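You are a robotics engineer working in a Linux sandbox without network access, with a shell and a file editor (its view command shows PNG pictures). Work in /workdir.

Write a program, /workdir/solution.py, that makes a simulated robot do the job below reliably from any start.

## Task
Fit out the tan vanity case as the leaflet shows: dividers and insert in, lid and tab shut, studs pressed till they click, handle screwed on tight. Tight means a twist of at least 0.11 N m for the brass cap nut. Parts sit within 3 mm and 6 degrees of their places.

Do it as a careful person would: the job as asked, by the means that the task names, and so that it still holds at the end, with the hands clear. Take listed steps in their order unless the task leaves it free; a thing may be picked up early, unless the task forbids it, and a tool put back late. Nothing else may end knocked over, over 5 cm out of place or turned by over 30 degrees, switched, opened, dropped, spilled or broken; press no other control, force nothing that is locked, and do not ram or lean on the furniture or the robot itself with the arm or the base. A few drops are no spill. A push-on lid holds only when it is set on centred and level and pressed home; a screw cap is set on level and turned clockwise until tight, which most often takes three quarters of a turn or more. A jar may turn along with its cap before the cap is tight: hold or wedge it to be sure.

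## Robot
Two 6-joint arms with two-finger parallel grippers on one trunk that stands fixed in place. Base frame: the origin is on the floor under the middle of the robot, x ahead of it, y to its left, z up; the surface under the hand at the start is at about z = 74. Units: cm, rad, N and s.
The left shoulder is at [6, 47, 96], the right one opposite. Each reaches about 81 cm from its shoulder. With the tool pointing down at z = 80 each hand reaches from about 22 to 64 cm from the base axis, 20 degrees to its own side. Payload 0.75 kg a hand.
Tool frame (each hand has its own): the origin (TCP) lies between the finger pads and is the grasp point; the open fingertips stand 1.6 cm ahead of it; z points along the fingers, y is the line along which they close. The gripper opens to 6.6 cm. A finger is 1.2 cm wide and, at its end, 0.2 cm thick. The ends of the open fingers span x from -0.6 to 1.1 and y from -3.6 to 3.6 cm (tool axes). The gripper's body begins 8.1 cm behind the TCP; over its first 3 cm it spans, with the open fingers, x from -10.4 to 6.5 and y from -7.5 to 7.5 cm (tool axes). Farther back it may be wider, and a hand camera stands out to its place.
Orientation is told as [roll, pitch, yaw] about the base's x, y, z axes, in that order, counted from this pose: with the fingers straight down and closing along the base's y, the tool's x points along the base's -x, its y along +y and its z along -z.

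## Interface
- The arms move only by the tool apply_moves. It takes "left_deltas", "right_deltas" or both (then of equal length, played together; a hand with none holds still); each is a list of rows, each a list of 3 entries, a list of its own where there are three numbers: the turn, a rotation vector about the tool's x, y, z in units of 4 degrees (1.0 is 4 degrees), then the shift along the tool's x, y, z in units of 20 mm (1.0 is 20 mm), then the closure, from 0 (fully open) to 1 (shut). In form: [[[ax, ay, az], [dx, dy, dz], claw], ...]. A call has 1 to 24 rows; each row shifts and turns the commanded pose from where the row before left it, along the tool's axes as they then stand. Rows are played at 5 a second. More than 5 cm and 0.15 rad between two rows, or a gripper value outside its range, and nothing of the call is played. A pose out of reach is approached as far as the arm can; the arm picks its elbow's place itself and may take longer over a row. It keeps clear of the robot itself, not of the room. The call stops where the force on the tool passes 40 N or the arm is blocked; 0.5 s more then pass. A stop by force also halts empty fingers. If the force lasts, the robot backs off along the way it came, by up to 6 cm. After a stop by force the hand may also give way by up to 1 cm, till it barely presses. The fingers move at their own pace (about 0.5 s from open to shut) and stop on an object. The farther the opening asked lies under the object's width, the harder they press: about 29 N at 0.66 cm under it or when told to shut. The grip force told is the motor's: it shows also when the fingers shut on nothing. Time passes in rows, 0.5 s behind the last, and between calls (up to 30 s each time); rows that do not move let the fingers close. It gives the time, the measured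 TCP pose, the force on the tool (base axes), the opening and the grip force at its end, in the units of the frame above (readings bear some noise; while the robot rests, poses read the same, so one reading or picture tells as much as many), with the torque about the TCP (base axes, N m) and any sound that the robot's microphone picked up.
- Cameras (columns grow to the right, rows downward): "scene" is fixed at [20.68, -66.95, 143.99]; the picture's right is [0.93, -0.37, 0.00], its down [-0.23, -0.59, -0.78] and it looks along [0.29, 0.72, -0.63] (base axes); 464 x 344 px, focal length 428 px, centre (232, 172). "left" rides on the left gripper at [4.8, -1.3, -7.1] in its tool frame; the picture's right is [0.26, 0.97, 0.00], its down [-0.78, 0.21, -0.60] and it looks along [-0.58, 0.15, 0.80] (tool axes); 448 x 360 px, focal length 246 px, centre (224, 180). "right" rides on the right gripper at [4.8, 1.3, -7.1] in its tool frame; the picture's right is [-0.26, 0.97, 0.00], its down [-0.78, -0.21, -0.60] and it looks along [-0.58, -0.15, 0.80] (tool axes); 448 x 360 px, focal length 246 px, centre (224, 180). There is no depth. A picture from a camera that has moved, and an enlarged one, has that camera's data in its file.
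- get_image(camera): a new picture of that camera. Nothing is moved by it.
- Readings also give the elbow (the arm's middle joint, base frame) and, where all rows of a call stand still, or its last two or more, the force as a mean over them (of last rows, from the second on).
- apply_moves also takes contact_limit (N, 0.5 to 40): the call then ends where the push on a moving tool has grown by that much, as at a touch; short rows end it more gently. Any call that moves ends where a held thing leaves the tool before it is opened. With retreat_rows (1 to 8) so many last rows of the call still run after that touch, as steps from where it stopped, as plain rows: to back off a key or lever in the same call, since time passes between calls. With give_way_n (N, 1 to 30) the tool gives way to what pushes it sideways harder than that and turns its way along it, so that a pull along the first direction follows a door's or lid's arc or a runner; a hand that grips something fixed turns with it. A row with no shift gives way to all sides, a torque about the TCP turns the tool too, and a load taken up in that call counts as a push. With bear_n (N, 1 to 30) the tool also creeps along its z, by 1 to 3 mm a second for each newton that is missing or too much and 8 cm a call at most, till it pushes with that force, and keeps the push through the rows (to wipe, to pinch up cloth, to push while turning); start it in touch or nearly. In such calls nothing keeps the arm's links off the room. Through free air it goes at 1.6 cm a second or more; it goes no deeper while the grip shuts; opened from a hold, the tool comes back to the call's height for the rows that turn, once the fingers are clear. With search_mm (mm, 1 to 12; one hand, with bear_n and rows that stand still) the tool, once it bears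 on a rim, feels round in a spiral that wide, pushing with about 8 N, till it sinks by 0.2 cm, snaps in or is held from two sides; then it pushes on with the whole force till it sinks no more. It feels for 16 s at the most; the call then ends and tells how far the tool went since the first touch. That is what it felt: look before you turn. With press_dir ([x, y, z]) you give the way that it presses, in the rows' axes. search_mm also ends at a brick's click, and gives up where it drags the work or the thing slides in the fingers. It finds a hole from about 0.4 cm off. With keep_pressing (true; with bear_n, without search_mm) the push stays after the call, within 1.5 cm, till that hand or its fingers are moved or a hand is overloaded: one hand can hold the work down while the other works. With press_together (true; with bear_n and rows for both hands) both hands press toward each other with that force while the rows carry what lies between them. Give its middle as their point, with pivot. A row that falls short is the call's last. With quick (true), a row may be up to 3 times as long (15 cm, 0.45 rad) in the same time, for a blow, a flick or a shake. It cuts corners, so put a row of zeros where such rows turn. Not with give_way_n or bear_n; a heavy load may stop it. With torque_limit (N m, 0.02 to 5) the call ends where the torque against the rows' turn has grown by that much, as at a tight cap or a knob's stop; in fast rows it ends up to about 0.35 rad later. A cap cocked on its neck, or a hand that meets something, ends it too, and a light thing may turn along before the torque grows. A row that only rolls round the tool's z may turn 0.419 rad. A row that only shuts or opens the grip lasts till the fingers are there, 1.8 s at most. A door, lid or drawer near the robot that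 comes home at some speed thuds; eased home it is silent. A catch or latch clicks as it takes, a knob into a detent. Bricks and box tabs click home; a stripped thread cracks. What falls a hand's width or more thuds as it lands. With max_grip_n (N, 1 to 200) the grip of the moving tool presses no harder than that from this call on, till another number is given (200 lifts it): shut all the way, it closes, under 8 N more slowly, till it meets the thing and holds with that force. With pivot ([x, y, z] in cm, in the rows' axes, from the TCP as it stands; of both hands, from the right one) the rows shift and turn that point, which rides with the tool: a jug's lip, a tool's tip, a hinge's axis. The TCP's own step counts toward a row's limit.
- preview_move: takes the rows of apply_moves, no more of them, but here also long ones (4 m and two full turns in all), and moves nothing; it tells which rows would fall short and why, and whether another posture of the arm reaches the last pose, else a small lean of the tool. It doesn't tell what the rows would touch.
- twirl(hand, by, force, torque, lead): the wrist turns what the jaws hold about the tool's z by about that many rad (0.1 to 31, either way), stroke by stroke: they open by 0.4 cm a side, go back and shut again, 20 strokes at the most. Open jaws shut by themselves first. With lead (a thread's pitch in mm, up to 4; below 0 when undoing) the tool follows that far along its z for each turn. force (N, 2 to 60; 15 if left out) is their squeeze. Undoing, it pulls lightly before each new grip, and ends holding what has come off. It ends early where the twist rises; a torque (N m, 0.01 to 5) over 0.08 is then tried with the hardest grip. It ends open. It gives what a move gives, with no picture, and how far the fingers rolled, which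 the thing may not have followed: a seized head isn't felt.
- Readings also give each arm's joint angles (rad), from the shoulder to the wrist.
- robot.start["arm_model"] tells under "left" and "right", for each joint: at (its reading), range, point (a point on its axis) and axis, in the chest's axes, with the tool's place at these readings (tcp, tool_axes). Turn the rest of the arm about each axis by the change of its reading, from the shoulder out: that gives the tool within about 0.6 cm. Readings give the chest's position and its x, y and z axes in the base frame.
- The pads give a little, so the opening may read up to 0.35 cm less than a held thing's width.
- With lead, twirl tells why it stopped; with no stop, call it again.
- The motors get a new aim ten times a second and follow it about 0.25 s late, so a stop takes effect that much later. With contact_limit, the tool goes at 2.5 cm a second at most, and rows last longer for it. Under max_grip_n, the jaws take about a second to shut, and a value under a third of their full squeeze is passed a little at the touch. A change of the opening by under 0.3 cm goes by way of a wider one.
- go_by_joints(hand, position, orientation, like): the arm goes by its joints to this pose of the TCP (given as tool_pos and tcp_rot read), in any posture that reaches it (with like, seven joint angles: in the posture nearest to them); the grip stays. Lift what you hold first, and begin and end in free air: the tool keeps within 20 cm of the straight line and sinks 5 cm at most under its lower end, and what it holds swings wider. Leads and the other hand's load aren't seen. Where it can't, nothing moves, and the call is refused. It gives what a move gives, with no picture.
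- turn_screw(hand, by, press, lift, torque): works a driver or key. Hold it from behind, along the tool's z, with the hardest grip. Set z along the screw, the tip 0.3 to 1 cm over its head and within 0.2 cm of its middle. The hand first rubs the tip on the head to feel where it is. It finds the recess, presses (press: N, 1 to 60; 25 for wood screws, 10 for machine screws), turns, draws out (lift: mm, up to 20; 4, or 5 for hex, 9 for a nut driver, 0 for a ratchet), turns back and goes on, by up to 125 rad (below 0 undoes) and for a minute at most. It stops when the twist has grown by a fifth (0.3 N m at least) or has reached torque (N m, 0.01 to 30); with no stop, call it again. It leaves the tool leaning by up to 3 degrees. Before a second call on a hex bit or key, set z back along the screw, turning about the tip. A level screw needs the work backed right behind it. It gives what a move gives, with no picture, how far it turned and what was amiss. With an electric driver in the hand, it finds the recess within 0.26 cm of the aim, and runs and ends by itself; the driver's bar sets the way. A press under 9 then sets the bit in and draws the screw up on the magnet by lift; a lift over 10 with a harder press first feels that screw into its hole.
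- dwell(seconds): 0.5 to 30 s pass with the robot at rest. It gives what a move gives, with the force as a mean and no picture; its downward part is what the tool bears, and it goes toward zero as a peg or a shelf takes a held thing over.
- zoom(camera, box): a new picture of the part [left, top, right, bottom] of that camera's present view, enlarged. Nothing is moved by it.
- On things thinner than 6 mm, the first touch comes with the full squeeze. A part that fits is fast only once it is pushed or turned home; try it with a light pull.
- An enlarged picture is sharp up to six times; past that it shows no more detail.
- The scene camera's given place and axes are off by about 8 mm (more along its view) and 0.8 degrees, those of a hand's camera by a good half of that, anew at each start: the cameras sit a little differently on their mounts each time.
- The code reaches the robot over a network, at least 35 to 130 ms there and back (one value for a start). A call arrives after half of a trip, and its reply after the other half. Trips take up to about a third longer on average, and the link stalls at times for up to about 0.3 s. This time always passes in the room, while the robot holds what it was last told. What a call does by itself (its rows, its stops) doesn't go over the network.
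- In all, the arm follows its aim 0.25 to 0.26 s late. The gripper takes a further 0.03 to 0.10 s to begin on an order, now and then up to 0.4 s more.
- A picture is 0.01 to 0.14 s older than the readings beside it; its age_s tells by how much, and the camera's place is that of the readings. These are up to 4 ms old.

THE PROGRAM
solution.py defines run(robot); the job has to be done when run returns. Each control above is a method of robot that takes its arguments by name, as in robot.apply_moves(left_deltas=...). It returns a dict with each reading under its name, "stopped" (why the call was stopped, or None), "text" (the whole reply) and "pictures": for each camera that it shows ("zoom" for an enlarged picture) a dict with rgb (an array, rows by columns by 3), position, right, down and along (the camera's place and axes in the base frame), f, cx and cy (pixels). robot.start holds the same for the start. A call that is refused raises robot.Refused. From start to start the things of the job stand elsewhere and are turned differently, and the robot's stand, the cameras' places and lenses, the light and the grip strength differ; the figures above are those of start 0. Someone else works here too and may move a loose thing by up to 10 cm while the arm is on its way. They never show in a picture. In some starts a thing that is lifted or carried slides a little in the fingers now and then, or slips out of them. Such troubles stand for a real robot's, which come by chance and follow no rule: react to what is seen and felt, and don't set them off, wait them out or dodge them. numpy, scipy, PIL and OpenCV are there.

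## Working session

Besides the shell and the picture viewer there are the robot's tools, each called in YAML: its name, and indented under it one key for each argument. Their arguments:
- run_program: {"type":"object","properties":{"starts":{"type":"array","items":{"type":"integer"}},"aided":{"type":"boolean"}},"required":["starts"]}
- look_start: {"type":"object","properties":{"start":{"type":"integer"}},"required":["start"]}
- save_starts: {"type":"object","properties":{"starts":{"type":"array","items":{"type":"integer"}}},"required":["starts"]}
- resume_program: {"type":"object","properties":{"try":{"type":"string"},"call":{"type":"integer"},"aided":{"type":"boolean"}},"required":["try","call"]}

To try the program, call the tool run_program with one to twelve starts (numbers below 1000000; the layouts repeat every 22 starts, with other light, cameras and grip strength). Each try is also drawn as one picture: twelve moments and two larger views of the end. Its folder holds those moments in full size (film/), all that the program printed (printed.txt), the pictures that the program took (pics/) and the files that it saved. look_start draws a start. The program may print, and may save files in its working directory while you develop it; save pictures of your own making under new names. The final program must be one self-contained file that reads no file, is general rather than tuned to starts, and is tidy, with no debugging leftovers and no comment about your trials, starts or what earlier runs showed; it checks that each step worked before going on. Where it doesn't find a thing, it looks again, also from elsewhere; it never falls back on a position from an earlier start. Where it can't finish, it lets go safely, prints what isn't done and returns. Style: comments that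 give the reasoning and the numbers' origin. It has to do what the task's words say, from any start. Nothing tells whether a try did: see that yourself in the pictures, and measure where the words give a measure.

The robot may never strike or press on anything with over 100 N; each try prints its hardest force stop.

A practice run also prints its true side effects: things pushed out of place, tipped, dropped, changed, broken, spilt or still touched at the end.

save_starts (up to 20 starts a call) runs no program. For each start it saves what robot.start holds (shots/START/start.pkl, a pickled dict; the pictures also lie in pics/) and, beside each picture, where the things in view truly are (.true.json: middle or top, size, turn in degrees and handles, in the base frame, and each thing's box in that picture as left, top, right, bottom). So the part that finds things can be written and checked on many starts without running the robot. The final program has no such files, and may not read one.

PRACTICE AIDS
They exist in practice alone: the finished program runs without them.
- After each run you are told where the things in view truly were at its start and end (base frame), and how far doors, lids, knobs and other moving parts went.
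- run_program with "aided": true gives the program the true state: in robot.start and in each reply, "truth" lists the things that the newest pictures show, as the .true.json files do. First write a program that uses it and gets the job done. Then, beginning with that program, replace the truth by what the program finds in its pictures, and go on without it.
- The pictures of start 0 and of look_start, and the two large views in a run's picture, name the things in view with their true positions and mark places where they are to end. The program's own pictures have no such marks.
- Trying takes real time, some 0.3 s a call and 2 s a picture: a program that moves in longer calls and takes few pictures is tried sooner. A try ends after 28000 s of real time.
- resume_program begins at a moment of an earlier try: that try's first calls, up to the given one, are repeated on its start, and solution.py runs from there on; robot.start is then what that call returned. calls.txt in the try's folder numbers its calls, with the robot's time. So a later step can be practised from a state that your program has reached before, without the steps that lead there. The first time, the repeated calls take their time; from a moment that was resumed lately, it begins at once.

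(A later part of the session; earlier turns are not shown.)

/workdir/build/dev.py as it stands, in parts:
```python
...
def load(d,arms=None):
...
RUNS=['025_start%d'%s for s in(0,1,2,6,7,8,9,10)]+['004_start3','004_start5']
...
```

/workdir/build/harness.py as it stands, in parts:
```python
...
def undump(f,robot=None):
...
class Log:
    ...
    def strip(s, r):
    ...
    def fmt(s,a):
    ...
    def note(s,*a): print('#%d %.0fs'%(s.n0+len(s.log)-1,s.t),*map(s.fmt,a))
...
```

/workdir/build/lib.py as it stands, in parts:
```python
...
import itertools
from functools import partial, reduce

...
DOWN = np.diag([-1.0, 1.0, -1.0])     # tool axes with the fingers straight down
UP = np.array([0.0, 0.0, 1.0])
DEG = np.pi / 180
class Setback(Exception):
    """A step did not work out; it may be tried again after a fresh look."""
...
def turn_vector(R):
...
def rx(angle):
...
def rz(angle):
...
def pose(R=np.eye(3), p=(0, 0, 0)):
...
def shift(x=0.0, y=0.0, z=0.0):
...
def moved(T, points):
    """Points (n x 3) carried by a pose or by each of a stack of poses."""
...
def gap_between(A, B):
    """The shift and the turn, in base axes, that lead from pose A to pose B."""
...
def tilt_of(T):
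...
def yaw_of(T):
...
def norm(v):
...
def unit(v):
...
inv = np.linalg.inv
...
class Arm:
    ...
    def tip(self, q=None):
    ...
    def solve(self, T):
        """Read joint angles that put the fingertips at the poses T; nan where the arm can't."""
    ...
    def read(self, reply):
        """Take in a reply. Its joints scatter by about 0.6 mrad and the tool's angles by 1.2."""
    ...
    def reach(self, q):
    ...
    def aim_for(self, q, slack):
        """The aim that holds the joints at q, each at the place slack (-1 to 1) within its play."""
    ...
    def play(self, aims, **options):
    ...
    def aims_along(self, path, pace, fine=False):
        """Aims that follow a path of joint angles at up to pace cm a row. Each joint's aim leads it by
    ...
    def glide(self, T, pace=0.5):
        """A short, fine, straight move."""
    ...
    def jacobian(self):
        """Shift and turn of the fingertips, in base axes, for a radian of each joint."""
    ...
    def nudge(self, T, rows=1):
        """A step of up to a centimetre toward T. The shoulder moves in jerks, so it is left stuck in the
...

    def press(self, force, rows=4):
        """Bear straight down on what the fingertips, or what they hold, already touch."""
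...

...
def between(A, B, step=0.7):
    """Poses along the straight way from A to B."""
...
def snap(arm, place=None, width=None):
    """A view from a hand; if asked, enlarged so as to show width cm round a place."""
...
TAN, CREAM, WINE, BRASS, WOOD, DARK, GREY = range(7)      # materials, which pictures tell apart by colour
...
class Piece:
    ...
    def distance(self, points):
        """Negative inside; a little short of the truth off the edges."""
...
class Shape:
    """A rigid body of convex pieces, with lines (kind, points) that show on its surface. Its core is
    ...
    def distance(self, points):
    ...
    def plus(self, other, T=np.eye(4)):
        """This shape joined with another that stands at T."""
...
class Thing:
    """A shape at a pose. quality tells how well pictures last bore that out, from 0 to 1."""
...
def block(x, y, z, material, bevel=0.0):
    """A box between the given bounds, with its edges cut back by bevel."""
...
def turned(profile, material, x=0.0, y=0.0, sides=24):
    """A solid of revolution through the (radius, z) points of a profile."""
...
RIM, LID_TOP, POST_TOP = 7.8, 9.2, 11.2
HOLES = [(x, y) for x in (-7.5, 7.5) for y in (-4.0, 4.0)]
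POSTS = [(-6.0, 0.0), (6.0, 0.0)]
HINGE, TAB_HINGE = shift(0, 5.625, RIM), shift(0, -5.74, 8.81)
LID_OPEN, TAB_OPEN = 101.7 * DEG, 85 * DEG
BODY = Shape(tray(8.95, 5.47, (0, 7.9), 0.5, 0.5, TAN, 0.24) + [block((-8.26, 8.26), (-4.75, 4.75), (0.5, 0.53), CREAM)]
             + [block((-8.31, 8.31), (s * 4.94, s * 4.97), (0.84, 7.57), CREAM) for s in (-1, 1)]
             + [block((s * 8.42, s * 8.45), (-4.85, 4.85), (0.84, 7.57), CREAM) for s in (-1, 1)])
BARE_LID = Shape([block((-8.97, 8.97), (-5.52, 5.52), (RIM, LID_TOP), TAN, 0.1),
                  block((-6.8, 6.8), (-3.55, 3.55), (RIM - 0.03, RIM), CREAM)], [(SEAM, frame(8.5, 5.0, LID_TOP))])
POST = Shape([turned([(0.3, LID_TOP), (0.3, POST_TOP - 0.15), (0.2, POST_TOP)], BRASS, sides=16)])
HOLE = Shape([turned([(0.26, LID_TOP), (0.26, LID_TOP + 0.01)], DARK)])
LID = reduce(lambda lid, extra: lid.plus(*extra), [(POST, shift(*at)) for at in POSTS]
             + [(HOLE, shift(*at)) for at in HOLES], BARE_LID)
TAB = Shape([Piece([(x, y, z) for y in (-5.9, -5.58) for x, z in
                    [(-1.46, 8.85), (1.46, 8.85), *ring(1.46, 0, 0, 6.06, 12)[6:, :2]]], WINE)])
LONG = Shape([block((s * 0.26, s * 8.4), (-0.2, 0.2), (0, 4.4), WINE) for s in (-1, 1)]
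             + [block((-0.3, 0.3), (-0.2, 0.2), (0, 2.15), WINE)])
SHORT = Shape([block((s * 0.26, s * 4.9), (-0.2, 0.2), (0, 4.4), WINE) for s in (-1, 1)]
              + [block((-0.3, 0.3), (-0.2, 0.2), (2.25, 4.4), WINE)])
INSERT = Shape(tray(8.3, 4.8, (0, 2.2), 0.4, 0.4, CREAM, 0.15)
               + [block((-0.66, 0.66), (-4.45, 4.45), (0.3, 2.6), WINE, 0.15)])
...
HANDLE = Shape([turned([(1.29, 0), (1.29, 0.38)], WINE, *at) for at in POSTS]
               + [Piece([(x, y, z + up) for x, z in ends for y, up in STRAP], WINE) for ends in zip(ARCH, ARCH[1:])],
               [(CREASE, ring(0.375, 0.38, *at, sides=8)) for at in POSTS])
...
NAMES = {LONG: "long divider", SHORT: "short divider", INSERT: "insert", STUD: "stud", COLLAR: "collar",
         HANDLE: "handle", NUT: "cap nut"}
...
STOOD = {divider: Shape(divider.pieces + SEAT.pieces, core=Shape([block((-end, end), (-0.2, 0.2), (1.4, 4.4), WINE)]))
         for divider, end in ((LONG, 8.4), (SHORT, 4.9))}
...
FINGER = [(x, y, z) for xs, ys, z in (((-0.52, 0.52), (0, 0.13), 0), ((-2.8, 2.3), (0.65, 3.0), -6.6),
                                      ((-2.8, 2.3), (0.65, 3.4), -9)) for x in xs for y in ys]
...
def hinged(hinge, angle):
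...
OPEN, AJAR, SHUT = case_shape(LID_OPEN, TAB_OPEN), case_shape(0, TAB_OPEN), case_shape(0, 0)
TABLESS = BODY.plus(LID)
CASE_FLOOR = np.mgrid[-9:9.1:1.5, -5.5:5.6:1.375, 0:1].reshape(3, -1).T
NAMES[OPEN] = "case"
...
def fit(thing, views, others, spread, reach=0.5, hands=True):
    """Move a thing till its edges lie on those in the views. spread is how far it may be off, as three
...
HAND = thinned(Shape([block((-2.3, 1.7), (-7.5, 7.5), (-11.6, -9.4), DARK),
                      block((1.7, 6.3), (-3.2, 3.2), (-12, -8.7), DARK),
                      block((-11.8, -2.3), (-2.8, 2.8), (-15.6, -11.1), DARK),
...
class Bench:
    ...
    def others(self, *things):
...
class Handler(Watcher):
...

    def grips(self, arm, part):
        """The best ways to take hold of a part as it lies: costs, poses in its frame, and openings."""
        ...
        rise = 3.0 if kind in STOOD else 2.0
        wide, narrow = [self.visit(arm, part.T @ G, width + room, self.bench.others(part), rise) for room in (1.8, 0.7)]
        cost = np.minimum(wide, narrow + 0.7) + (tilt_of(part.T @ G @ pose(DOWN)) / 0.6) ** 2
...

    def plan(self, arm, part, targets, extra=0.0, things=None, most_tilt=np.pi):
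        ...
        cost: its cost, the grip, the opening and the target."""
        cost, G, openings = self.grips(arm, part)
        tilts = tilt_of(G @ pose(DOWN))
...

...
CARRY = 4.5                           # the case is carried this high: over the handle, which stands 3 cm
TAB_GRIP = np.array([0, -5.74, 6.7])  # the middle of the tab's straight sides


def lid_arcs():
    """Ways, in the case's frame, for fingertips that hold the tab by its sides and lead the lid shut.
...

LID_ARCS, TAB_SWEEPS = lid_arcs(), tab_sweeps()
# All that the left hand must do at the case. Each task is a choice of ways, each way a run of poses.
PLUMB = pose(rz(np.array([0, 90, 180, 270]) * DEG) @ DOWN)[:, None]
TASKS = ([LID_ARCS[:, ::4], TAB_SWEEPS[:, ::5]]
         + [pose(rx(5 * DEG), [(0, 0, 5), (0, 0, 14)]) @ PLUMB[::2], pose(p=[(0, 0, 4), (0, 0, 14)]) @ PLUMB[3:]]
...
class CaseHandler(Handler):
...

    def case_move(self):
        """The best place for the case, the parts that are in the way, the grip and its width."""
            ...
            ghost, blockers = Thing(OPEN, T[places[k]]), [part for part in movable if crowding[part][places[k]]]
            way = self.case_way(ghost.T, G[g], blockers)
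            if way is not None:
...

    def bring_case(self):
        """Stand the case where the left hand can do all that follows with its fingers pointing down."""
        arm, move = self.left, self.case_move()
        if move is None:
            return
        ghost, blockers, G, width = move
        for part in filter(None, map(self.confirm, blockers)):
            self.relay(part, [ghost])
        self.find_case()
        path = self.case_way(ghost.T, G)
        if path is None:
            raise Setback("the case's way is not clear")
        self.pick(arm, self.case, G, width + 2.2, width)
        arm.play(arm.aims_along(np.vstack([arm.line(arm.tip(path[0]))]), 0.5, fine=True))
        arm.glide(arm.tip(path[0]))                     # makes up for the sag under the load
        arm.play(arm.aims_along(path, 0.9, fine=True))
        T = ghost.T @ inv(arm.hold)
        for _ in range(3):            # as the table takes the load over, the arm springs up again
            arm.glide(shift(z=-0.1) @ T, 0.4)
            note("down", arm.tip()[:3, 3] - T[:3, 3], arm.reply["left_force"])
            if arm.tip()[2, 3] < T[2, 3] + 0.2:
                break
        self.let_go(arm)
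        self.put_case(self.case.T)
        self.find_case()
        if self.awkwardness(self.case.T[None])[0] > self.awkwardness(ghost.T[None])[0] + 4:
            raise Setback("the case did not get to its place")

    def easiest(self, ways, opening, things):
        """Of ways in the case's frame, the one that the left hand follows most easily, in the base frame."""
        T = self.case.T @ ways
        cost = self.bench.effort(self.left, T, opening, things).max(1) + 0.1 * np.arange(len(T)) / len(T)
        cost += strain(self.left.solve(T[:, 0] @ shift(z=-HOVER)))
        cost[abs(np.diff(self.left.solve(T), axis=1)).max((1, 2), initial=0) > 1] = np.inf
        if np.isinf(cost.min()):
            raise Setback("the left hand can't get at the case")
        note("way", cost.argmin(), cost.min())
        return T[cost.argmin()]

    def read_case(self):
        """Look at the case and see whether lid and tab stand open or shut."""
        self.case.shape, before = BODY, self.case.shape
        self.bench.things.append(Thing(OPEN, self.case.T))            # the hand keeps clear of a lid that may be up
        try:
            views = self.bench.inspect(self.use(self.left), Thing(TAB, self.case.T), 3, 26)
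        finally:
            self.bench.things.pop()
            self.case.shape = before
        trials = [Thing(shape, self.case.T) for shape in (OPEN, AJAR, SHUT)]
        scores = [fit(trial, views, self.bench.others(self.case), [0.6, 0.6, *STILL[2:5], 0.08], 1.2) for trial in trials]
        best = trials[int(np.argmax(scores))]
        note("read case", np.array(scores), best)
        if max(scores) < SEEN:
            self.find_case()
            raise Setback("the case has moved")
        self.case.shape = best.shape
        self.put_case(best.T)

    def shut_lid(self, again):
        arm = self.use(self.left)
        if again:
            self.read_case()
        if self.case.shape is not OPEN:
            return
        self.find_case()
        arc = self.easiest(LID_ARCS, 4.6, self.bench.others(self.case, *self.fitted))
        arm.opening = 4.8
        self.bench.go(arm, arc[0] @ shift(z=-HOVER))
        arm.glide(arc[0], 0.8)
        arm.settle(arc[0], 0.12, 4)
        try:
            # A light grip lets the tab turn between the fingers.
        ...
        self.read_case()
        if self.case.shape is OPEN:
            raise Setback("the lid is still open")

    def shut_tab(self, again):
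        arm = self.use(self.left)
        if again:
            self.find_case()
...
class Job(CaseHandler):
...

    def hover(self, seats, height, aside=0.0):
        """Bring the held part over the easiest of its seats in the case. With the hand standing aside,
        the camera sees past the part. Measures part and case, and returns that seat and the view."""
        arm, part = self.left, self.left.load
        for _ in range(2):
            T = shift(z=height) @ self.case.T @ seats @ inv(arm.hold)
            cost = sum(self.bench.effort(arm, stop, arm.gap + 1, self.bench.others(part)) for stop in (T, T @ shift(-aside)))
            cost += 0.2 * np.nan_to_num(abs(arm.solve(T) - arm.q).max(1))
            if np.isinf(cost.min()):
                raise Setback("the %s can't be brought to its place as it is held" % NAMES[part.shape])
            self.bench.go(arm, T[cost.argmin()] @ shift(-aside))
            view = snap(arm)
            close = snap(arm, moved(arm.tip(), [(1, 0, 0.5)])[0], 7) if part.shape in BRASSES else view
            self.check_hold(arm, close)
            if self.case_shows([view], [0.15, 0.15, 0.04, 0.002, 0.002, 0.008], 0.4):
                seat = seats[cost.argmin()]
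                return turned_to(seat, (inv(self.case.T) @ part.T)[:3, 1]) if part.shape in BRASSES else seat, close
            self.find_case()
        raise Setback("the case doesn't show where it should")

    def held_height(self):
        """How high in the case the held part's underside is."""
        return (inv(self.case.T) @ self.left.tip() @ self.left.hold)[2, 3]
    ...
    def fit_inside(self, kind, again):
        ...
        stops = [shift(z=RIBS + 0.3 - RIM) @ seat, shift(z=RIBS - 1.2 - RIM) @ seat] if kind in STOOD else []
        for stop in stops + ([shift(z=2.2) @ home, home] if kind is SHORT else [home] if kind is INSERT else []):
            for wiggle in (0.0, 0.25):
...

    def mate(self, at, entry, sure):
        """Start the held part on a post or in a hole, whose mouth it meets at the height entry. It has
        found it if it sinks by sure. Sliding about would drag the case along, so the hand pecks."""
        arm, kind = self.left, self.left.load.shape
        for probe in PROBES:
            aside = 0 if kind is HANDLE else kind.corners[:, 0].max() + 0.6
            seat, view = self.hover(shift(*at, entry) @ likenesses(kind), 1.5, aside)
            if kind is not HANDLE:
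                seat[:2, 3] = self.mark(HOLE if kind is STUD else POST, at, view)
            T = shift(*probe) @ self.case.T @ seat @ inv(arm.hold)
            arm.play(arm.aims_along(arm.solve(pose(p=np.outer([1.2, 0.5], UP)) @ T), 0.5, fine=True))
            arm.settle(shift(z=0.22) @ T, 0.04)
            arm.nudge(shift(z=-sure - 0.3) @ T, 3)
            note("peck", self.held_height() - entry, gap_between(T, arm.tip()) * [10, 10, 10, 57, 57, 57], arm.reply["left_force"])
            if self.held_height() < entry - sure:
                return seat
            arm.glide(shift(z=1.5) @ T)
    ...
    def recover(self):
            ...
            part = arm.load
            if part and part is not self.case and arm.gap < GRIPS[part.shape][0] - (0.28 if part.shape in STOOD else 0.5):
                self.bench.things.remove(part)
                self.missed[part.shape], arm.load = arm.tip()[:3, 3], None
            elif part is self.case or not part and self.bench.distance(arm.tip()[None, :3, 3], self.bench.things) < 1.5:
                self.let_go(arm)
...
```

View /workdir/tmp/m.png

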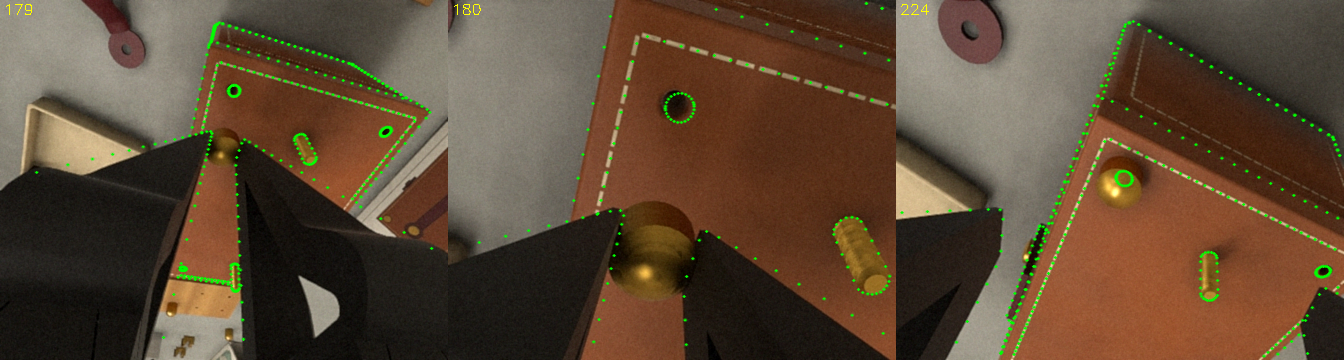

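```bash
cd /workdir; cat > tools/ed.py <<'E'
import re,glob
def sub(a,b,f=None):
    fs=[x for x in sorted(glob.glob('/workdir/src/*.py')) if a in open(x).read() and (f is None or f in x)]
    assert len(fs)==1 and open(fs[0]).read().count(a)==1,(fs,a)
    s=open(fs[0]).read(); open(fs[0],'w').write(s.replace(a,b))
def func(name,new,f=None):
    "replace a whole def (method or function) by new text"
    pat=re.compile(r'^( *)def %s\(.*?\n(?=\n*(?:\1(?![ \n])|[^ \n]|\Z))'%name,re.S|re.M)
    fs=[x for x in sorted(glob.glob('/workdir/src/*.py')) if re.search(r'^ {0,4}def %s\('%name,open(x).read(),re.M) and (f is None or f in x)]
    assert len(fs)==1,(fs,name)
    L=open(fs[0]).read().split('\n'); i=next(k for k,l in enumerate(L) if re.match(r' {0,4}def %s\('%name,l)); ind=len(L[i])-len(L[i].lstrip()); j=i+1
    while j<len(L) and (not L[j].strip() or len(L[j])-len(L[j].lstrip())>ind): j+=1
    while not L[j-1].strip(): j-=1
    new=new.strip('\n')
    L[i:j+(0 if new else 1)]=new.split('\n') if new else []; open(fs[0],'w').write('\n'.join(L))
E
cat > /tmp/e.py <<'E'
import sys; sys.path.insert(0,'/workdir/tools')
from ed import *
sub('for y in (-4.0, 4.0)]','for y in (-4.1, 4.1)]')
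sub('''HOLE = Shape([turned([(0.26, LID_TOP), (0.26, LID_TOP + 0.01)], DARK)])
LID = reduce(lambda lid, extra: lid.plus(*extra), [(POST, shift(*at)) for at in POSTS]
             + [(HOLE, shift(*at)) for at in HOLES], BARE_LID)
''','''LID = BARE_LID.plus(POST, shift(*POSTS[0])).plus(POST, shift(*POSTS[1]))
''')
sub('from functools import partial, reduce','from functools import partial')
sub('''    def press(self, force, rows=4):''','''    def dip(self, T, depth):
        """From a few mm above the pose T, sink through it and on by depth. Only the shoulder turns, so the
        fingertips keep to one arc however it jerks; the wrist first sets them on the arc that meets T."""
        for attempt in range(7):
            swing = self.jacobian()[:, 1]
            height = np.clip(self.tip()[2, 3] - T[2, 3], 0.2, 0.7)
            start = shift(*swing[:3] / swing[2] * height) @ T
            if norm(gap_between(self.tip(), start) * [1, 1, 0.3, 0, 0, 3]) < 0.03 + 0.005 * attempt:
                break
            self.nudge(start)
        note("dip", attempt, height, gap_between(start, self.tip()) * [10, 10, 10, 57, 57, 57])
        aim, self.slack[1] = self.aim.copy(), 1
        aim[1] = self.aim_for(self.q, self.slack)[1] - (height + depth) / swing[2]
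        self.play(np.linspace(self.aim, aim, 6)[1:])

    def press(self, force, rows=4):''')
func('mark','')
func('mate','''
    def mate(self, at, entry, sure):
        """Start the held part on a post or in a hole, whose mouth it meets at the height entry. It has
        found it if it sinks by sure. Sliding about would drag the case along, so the hand pecks."""
        arm, kind = self.left, self.left.load.shape
        for probe in PROBES:
            seat = self.hover(shift(*at, entry) @ likenesses(kind), 1.5, 1.2 * (kind is not HANDLE))
            T = shift(*probe) @ self.case.T @ seat @ inv(arm.hold)
            arm.play(arm.aims_along(arm.solve(pose(p=np.outer([1.2, 0.5], UP)) @ T), 0.5, fine=True))
            arm.dip(T, sure + 0.5)
            note("peck", self.held_height() - entry, gap_between(T, arm.tip()) * [10, 10, 10, 57, 57, 57], arm.reply["left_force"])
            if self.held_height() < entry - sure:
                return seat
            arm.glide(shift(z=1.5) @ T)
        raise Setback("the %s did not find its place" % NAMES[kind])
''')
func('hover','''
    def hover(self, seats, height, aside=0.0):
        """Bring the held part over the easiest of its seats in the case. With the hand standing aside,
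        the camera sees past the part. Measures part and case, and returns that seat."""
        arm, part = self.left, self.left.load
        for _ in range(2):
            T = shift(z=height) @ self.case.T @ seats @ inv(arm.hold)
            cost = sum(self.bench.effort(arm, stop, arm.gap + 1, self.bench.others(part)) for stop in (T, T @ shift(-aside)))
            cost += 0.2 * np.nan_to_num(abs(arm.solve(T) - arm.q).max(1))
            if np.isinf(cost.min()):
                raise Setback("the %s can't be brought to its place as it is held" % NAMES[part.shape])
            self.bench.go(arm, T[cost.argmin()] @ shift(-aside))
            seat, views = seats[cost.argmin()], [snap(arm)]
            if part.shape in BRASSES:
                views.append(snap(arm, moved(arm.tip(), [(0.5, 0, 0.5)])[0], 7))
            self.check_hold(arm, views[-1])
            # The insert fills the whole picture; for it, the look at the case before it was fetched must do.
            if part.shape is INSERT or self.case_shows(views, [0.15, 0.15, 0.04, 0.002, 0.002, 0.008], 0.4):
                return turned_to(seat, (inv(self.case.T) @ part.T)[:3, 1]) if part.shape in BRASSES else seat
            self.find_case()
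        raise Setback("the case doesn't show where it should")
''')
sub('[shift(z=2.2) @ home, home] if kind is SHORT','[shift(z=2.4) @ home, shift(z=0.9) @ home] if kind is SHORT')
# ---- the case
sub('''TAB_GRIP =''','''# The case weighs about 6 N. The shoulder's motor stalls with it where the wrist's reach and 0.4 of the case's
# add up to 75 cm.
MOST_BURDEN = 72
CASE_SKIN = np.vstack([OPEN.skin, CASE_FLOOR])
TAB_GRIP =''')
func('lid_arcs','''
def lid_arcs(lid=LID_OPEN, tab=TAB_OPEN):
    """Ways, in the case's frame, for fingertips that hold the tab by its sides and lead the lid shut.
    The tab turns between them, so the hand's own lean at the start and at the end is free."""
    share = np.linspace(0, 1, 13)
    places = [moved(hinged(HINGE, lid * (1 - s)) @ hinged(TAB_HINGE, min(tab + s * lid, 100 * DEG)), [TAB_GRIP])[0]
              for s in share]                               # the tab's hinge stops at 100 degrees
    return np.array([pose(rx((first + (last - first) * share) * DEG) @ rz(heading * DEG) @ DOWN, places)
                     for heading in (90, 270) for first, last in ((-10, 35), (10, 45), (-25, 15), (-30, -10))])
''')
sub('LID_ARCS, TAB_SWEEPS = lid_arcs(), tab_sweeps()','TAB_SWEEPS = tab_sweeps()')
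sub('[LID_ARCS[:, ::4], TAB','[lid_arcs()[:, ::4], TAB')
func('case_move','''
    def barring(self, part, T):
        """How much harder a loose part would be to take with the case at each of the poses T."""
        arms = [self.left] if kind_of(part) in STOOD else self.arms
        choices = [(cost + 1.5 * (arm is self.right), moved(part.T @ G, np.vstack([HAND, FINGER])))
                   for arm in arms for cost, G, _ in zip(*self.grips(arm, part, self.bench.others(part, self.case)))]
        if not choices:
            return 0.0
        costs, hands = map(np.array, zip(*choices))
        bulk = OPEN_BULK if kind_of(part) in (LONG, SHORT, INSERT) else BULK
        free = [Thing(bulk, place).distance(hands, 1.0).min(1) > 0.8 for place in T]
        return np.where(free, costs - costs.min(), 15).min(1)

    def case_move(self):
        """The best place for the case, the grip, its width and the parts that are in the way, or None."""
        arm, case, bench = self.left, self.case, self.bench
        x, y, heading = np.mgrid[26:58:2.0, 2:44:2.0, 0:360:12].reshape(3, -1)
        T = pose(rz(heading * DEG), np.c_[x, y, np.full(len(x), case.T[2, 3])])
        T = T[abs(norm(T[:, :2, 3] - arm.shoulder[:2]) - 42) < 11]
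        T = np.vstack([[case.T], T[bench.bareness(moved(T, BODY.skin)).min(1) > 1]])
        cost, crowding = self.awkwardness(T) + 0.03 * norm((T - case.T)[:, :3, 3]), {}
        price = {part: 6 if part.shape is INSERT else 2.5 for part in self.loose(HANDLE, INSERT, *BRASSES)}
        for thing in bench.others(case):
            room = np.r_[4, thing.distance(moved(T[1:], CASE_SKIN), 4.0).min(1)]
            crowding[thing] = room < (1.8 if thing.shape in BRASSES else 1.2)
            cost += np.where(crowding[thing], price.get(thing, np.inf), 0.15 * (4 - room) ** 2)
        places = np.r_[0, 1 + np.argsort(cost[1:])[:500]]
        cost = cost[places] + sum(self.barring(part, T[places]) * ~crowding[part][places] / 2
                                  for part in self.loose(*GRIPS))
        widths = np.concatenate([np.full(len(G), width) for width, G in CASE_GRIPS])
        G = np.vstack([G for _, G in CASE_GRIPS])
        # The case would swing about the line between the fingers, the more the farther its mass is beside it.
        swing = np.cross(BALANCE - G[:, :3, 3], G[:, :3, 1])[:, 2]
        own = (swing / 2.5) ** 2 + 2 * (widths > 1) + (tilt_of(G @ pose(DOWN)) / 0.6) ** 2
        own += self.visit(arm, case.T @ G, 3.2, bench.things, 0) + np.maximum(self.burden(case.T, G) - MOST_BURDEN, 0) / 3
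        G, widths, own = G[np.isfinite(own)], widths[np.isfinite(own)], own[np.isfinite(own)]
        if not len(G):
            return None
        total = cost[:, None] + own / 2 + strain(arm.solve(T[places, None] @ G))
        total[~(self.burden(shift(z=CARRY) @ T[places, None], G) < MOST_BURDEN)] = np.inf
        lowest, best = cost[0] - 1, None                    # moving must be worth the trouble
        for k, g in zip(*np.unravel_index(np.argsort(total, axis=None)[:250], total.shape)):
            if total[k, g] + 0.5 >= lowest:
                break
            way, crossed = self.case_way(T[places[k]], G[g])
            blockers = [part for part in price if crowding[part][places[k]]]
            crossed = [part for part in crossed if part not in blockers]
            if way is not None and total[k, g] + sum(map(price.get, crossed)) < lowest:
                lowest = total[k, g] + sum(map(price.get, crossed))
                best = T[places[k]], G[g], widths[g], blockers + crossed
        note("case move", cost[0], lowest, best and Thing(OPEN, best[0]), best and best[1][:3, 3], *(best[3] if best else []))
        return best

    def burden(self, T, G):
        """A measure of the load on the shoulder with the case at the poses T, held at G."""
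        lever = norm((moved(T, [BALANCE])[..., 0, :] - self.left.shoulder)[..., :2])
        return self.left.reach(np.nan_to_num(self.left.solve(T @ G), nan=0.8)) + 0.4 * lever
''')
func('case_way','''
    def case_way(self, goal, G):
        """Poses that take the case to a goal, or None, and the loose parts that lie in that way. The case is
        drawn nearer till the arm can lift it, and then carried level, just over the small parts."""
        arm, movable = self.left, self.loose(HANDLE, INSERT, *BRASSES)
        inward, share = unit((arm.shoulder - self.case.middle) * [1, 1, 0]), np.linspace(0, 1, 25)
        best = None, []
        for veer in (0, 0.6, -0.6):
            drag = pose(p=np.outer(np.arange(16), rz(veer) @ inward)) @ self.case.T
            drag = drag[:1 + (self.burden(shift(z=CARRY) @ drag, G) > MOST_BURDEN).sum()]
            ends = shift(z=CARRY) @ np.array([drag[-1], goal])
            q, step = arm.solve(ends @ G), (ends[1] - ends[0])[:3, 3]
            if np.isnan(q).any() or veer and len(drag) == 1:
                continue
            # It turns the way round that the last joint allows.
            spin = yaw_of(inv(ends[0]) @ ends[1])
            spin += 2 * np.pi * np.round((np.diff(q[:, 5] - q[:, 0])[0] - spin) / (2 * np.pi))
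            for bow, rise, late in itertools.product((0, 4, -4), (0, 3), (1, 2.5, 0.5)):
                bend = np.outer(np.sqrt(np.sin(np.pi * share)), bow * unit(np.cross(UP, step)) + rise * UP)
                T = pose(rz(spin * share ** late) @ ends[0, :3, :3], ends[0, :3, 3] + np.outer(share, step) + bend)
                if self.burden(T, G).max() > MOST_BURDEN + 1.5 or not abs(np.diff(arm.solve(T @ G), axis=0)).max() < 1:
                    continue
                # It hangs 8 degrees askew, so its far edge is up to 2 cm lower than planned.
                skin = moved(np.vstack([shift(z=0.7) @ drag[1:], shift(z=-1.0) @ T[2:]]), CASE_SKIN)
                if self.bench.distance(skin, self.bench.others(self.case, *movable)).min() > 0.4:
                    crossed = [part for part in movable if part.distance(skin, 0.5).min() < 0.3]
                    if best[0] is None or len(crossed) < len(best[1]):
                        best = (drag, T), crossed
                    if not crossed:
                        return best
        return best
''')
func('bring_case','''
    def bring_case(self):
        """Stand the case where the left hand can do all that follows with its fingers pointing down."""
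        arm, move = self.left, self.case_move()
        if move is None:
            return
        goal, G, width, blockers = move
        drag, _ = self.case_way(goal, G)[0]
        for part in filter(None, map(self.confirm, blockers)):
            self.relay(part, [Thing(OPEN, T) for T in (drag[-1], *between(drag[-1], goal, 8))])
        self.find_case()
        way, _ = self.case_way(goal, G)
        if way is None:
            raise Setback("the case's way is not clear")
        drag, carry = [arm.solve(T @ G) for T in way]
        self.pick(arm, self.case, G, width + 2.2, width)
        try:
            arm.play(arm.aims_along(np.vstack([drag, carry[0]]), 0.6, fine=True))
            arm.glide(arm.tip(carry[0]))                # makes up for the sag under the load
            arm.play(arm.aims_along(carry, 0.9, fine=True))
        finally:
            self.lower_case()
        self.find_case()
        if self.awkwardness(self.case.T[None])[0] > self.awkwardness(goal[None])[0] + 4:
            raise Setback("the case did not get to its place")

    def lower_case(self):
        arm = self.left
        T = arm.tip() @ arm.hold
        T = pose(rz(yaw_of(T)), [*T[:2, 3], self.case.T[2, 3]]) @ inv(arm.hold)
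        for _ in range(3):            # as the table takes the load over, the arm springs up again
            arm.glide(shift(z=-0.1) @ T, 0.4)
            note("down", arm.tip()[:3, 3] - T[:3, 3], arm.reply["left_force"])
            if arm.tip()[2, 3] < T[2, 3] + 0.2:
                break
        self.let_go(arm)
        self.put_case(T @ arm.hold)
''')
func('read_case','''
    def read_case(self):
        """Look at the case and tell the angles at which its lid and tab stand."""
        before, base = self.case.shape, hinged(HINGE, LID_OPEN * (self.case.shape is OPEN))
        self.bench.things.append(Thing(OPEN_BULK, self.case.T))       # the hand keeps clear of a lid that may be up
        try:
            views = self.bench.inspect(self.use(self.left), Thing(TAB, self.case.T @ base @ hinged(TAB_HINGE, 1)), 2, 30)
        finally:
            self.bench.things.pop()
        if before is not OPEN:
            trials = [Thing(shape, self.case.T) for shape in (OPEN, TABLESS)]
            scores = [fit(trial, views, self.bench.others(self.case), [0.6, 0.6, *STILL[2:5], 0.08], 1.2) for trial in trials]
            note("read case", np.array(scores), trials[1])
            if max(scores) < SEEN:
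                self.find_case()
                raise Setback("the case has moved")
            self.put_case(trials[np.argmax(scores)].T)

        def swung(shape, base, hinge, angles):
            trials = [Thing(shape, base @ hinged(hinge, angle * DEG)) for angle in angles]
            scores = [fit(trial, views, known, [0.1, 0.15, 0.15, 0.3 / shape.radius, 0.01, 0.01], 0.5) for trial in trials]
            note("swung", np.array(scores))
            known.append(trials[np.argmax(scores)])
            return -turn_vector((inv(base) @ known[-1].T)[:3, :3])[0]

        known = [Thing(BODY, self.case.T)]
        lid = swung(BARE_LID, self.case.T, HINGE, (0, 102, 96, 90, 84, 78, 72, 66))
        tab = swung(TAB, self.case.T @ hinged(HINGE, lid), TAB_HINGE, range(0, 101, 14))
        note("angles", lid / DEG, tab / DEG)
        self.case.shape = OPEN if lid > 0.5 else AJAR if tab > 0.1 else SHUT
        return lid, tab
''')
sub('''        if again:
            self.read_case()
        if self.case.shape is not OPEN:
            return
        self.find_case()
        arc = self.easiest(LID_ARCS, 4.6''','''        if self.case.shape is OPEN:
            self.find_case()
        angles = self.read_case()
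        if self.case.shape is not OPEN:
            return
        arc = self.easiest(lid_arcs(*angles), 4.6''')
sub('''    def grips(self, arm, part):''','''    def grips(self, arm, part, things):''')
sub('''width + room, self.bench.others(part), rise)''','''width + room, things, rise)''')
sub('''cost, G, openings = self.grips(arm, part)''','''cost, G, openings = self.grips(arm, part, self.bench.others(part))''')
sub('''CASE_FLOOR =''','''BULK = Shape([block((-9, 9), (-5.5, 5.5), (0, LID_TOP), TAN)])        # plain stand-ins for quick tests of clearance
OPEN_BULK = Shape([block((-9, 9), (-5.5, 5.5), (0, RIM), TAN)]).plus(
    LID.plus(TAB, hinged(TAB_HINGE, TAB_OPEN)), hinged(HINGE, LID_OPEN))
CASE_FLOOR =''')
sub('''            if part and part is not self.case and arm.gap''','''            if part is self.case:
                self.lower_case()
            elif part and arm.gap''')
sub('''            elif part is self.case or not part and self''','''            elif not part and self''')
E
python /tmp/e.py; tools/mk; cat > tools/cm.py <<'E'
from dev import *
import harness
L=harness.Log.__new__(harness.Log); L.truth=None; L.log=[0]; L.n0=L.t=0; lib.note=L.note
for r in RUNS:
    W=undump('/workdir/tmp/w_%s.pkl'%r); W.__class__=Job; t0=time.time(); print(r,L.fmt(W.case),end=' '); m=W.case_move(); print('   %.0f s'%(time.time()-t0), m and len(W.case_way(*m[:2])[0][0]))
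E
cd build; python - <../tools/cm.py
```

```text
025_start0 Ca[52.34 9.42 77.89] y72.1 t0 #0 0s case move inf 5.05 Ca[34 26 77.89] y96.0 t0 [3.03 8.21 16.85] Ha[32.12 23.08 75.48] y74.2 t0
   2 s 1
025_start1 Ca[45.43 17.17 77.91] y-0.2 t0 #0 0s case move 1.02 0.02 None None
   2 s None
025_start2 Ca[53.25 24.57 77.84] y171.7 t0 #0 0s case move inf 1.06 Ca[52 28 77.84] y-168.0 t0 [-0.17 -5.22 5.36]
   2 s 1
025_start6 Ca[52.2 16.32 77.91] y134.7 t0 #0 0s case move inf 0.71 Ca[46 22 77.91] y144.0 t0 [-0.31 -5.22 5.44]
   3 s 2
025_start7 Ca[61.29 14.52 77.89] y98.2 t0 #0 0s case move inf 4.03 Ca[50 30 77.89] y144.0 t0 [2.89 8.23 16.93]
   2 s 2
025_start8 Ca[40.9 7.82 77.87] y-80.5 t0 #0 0s case move inf 2.97 Ca[34 20 77.87] y156.0 t0 [0.17 -5.22 5.36] Ha[32.47 21.47 75.63] y-179.7 t0
   2 s 1
025_start9 Ca[51.38 23.65 77.84] y14.0 t0 #0 0s case move inf 0.49 Ca[50 28 77.84] y-168.0 t0 [0.17 -5.22 5.36]
   2 s 1
025_start10 Ca[54.48 17.24 77.89] y7.3 t0 #0 0s case move inf 4.12 Ca[46 22 77.89] y-12.0 t0 [-8.7 0.67 5.36] S[40.74 21.32 74.81] y102.3 t0
   3 s 4
004_start3 Ca[53.34 5.32 77.88] y95.1 t0 #0 0s case move inf 3.14 Ca[50 36 77.88] y0.0 t0 [3.03 8.21 16.85]
   2 s 3
004_start5 Ca[45.26 18.28 77.89] y83.7 t0 #0 0s case move inf 0.57 Ca[48 24 77.89] y180.0 t0 [0 -5.22 5.3]
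   2 s 1
```

```bash
cd /workdir; tools/dev ""; cat > tools/sum <<'E'
#!/bin/bash
# tools/sum NNN : setbacks and ends of all tries of a run
for d in $(ls -dv /workdir/runs/$1_*); do echo "-- $(basename $d) $(tail -1 $d/out.txt) pecks $(grep -c ' peck' $d/out.txt) relays $(grep -c ' relay' $d/out.txt)"; awk '/^#/{n=$1} !/^#/||/FAILED|stopped/{print n,$0}' $d/out.txt | sed 's/  */ /g; s/ (the readings.*//' | cut -c1-150; done
E
chmod +x tools/sum
```

```text
/workdir/frozen/032136
```

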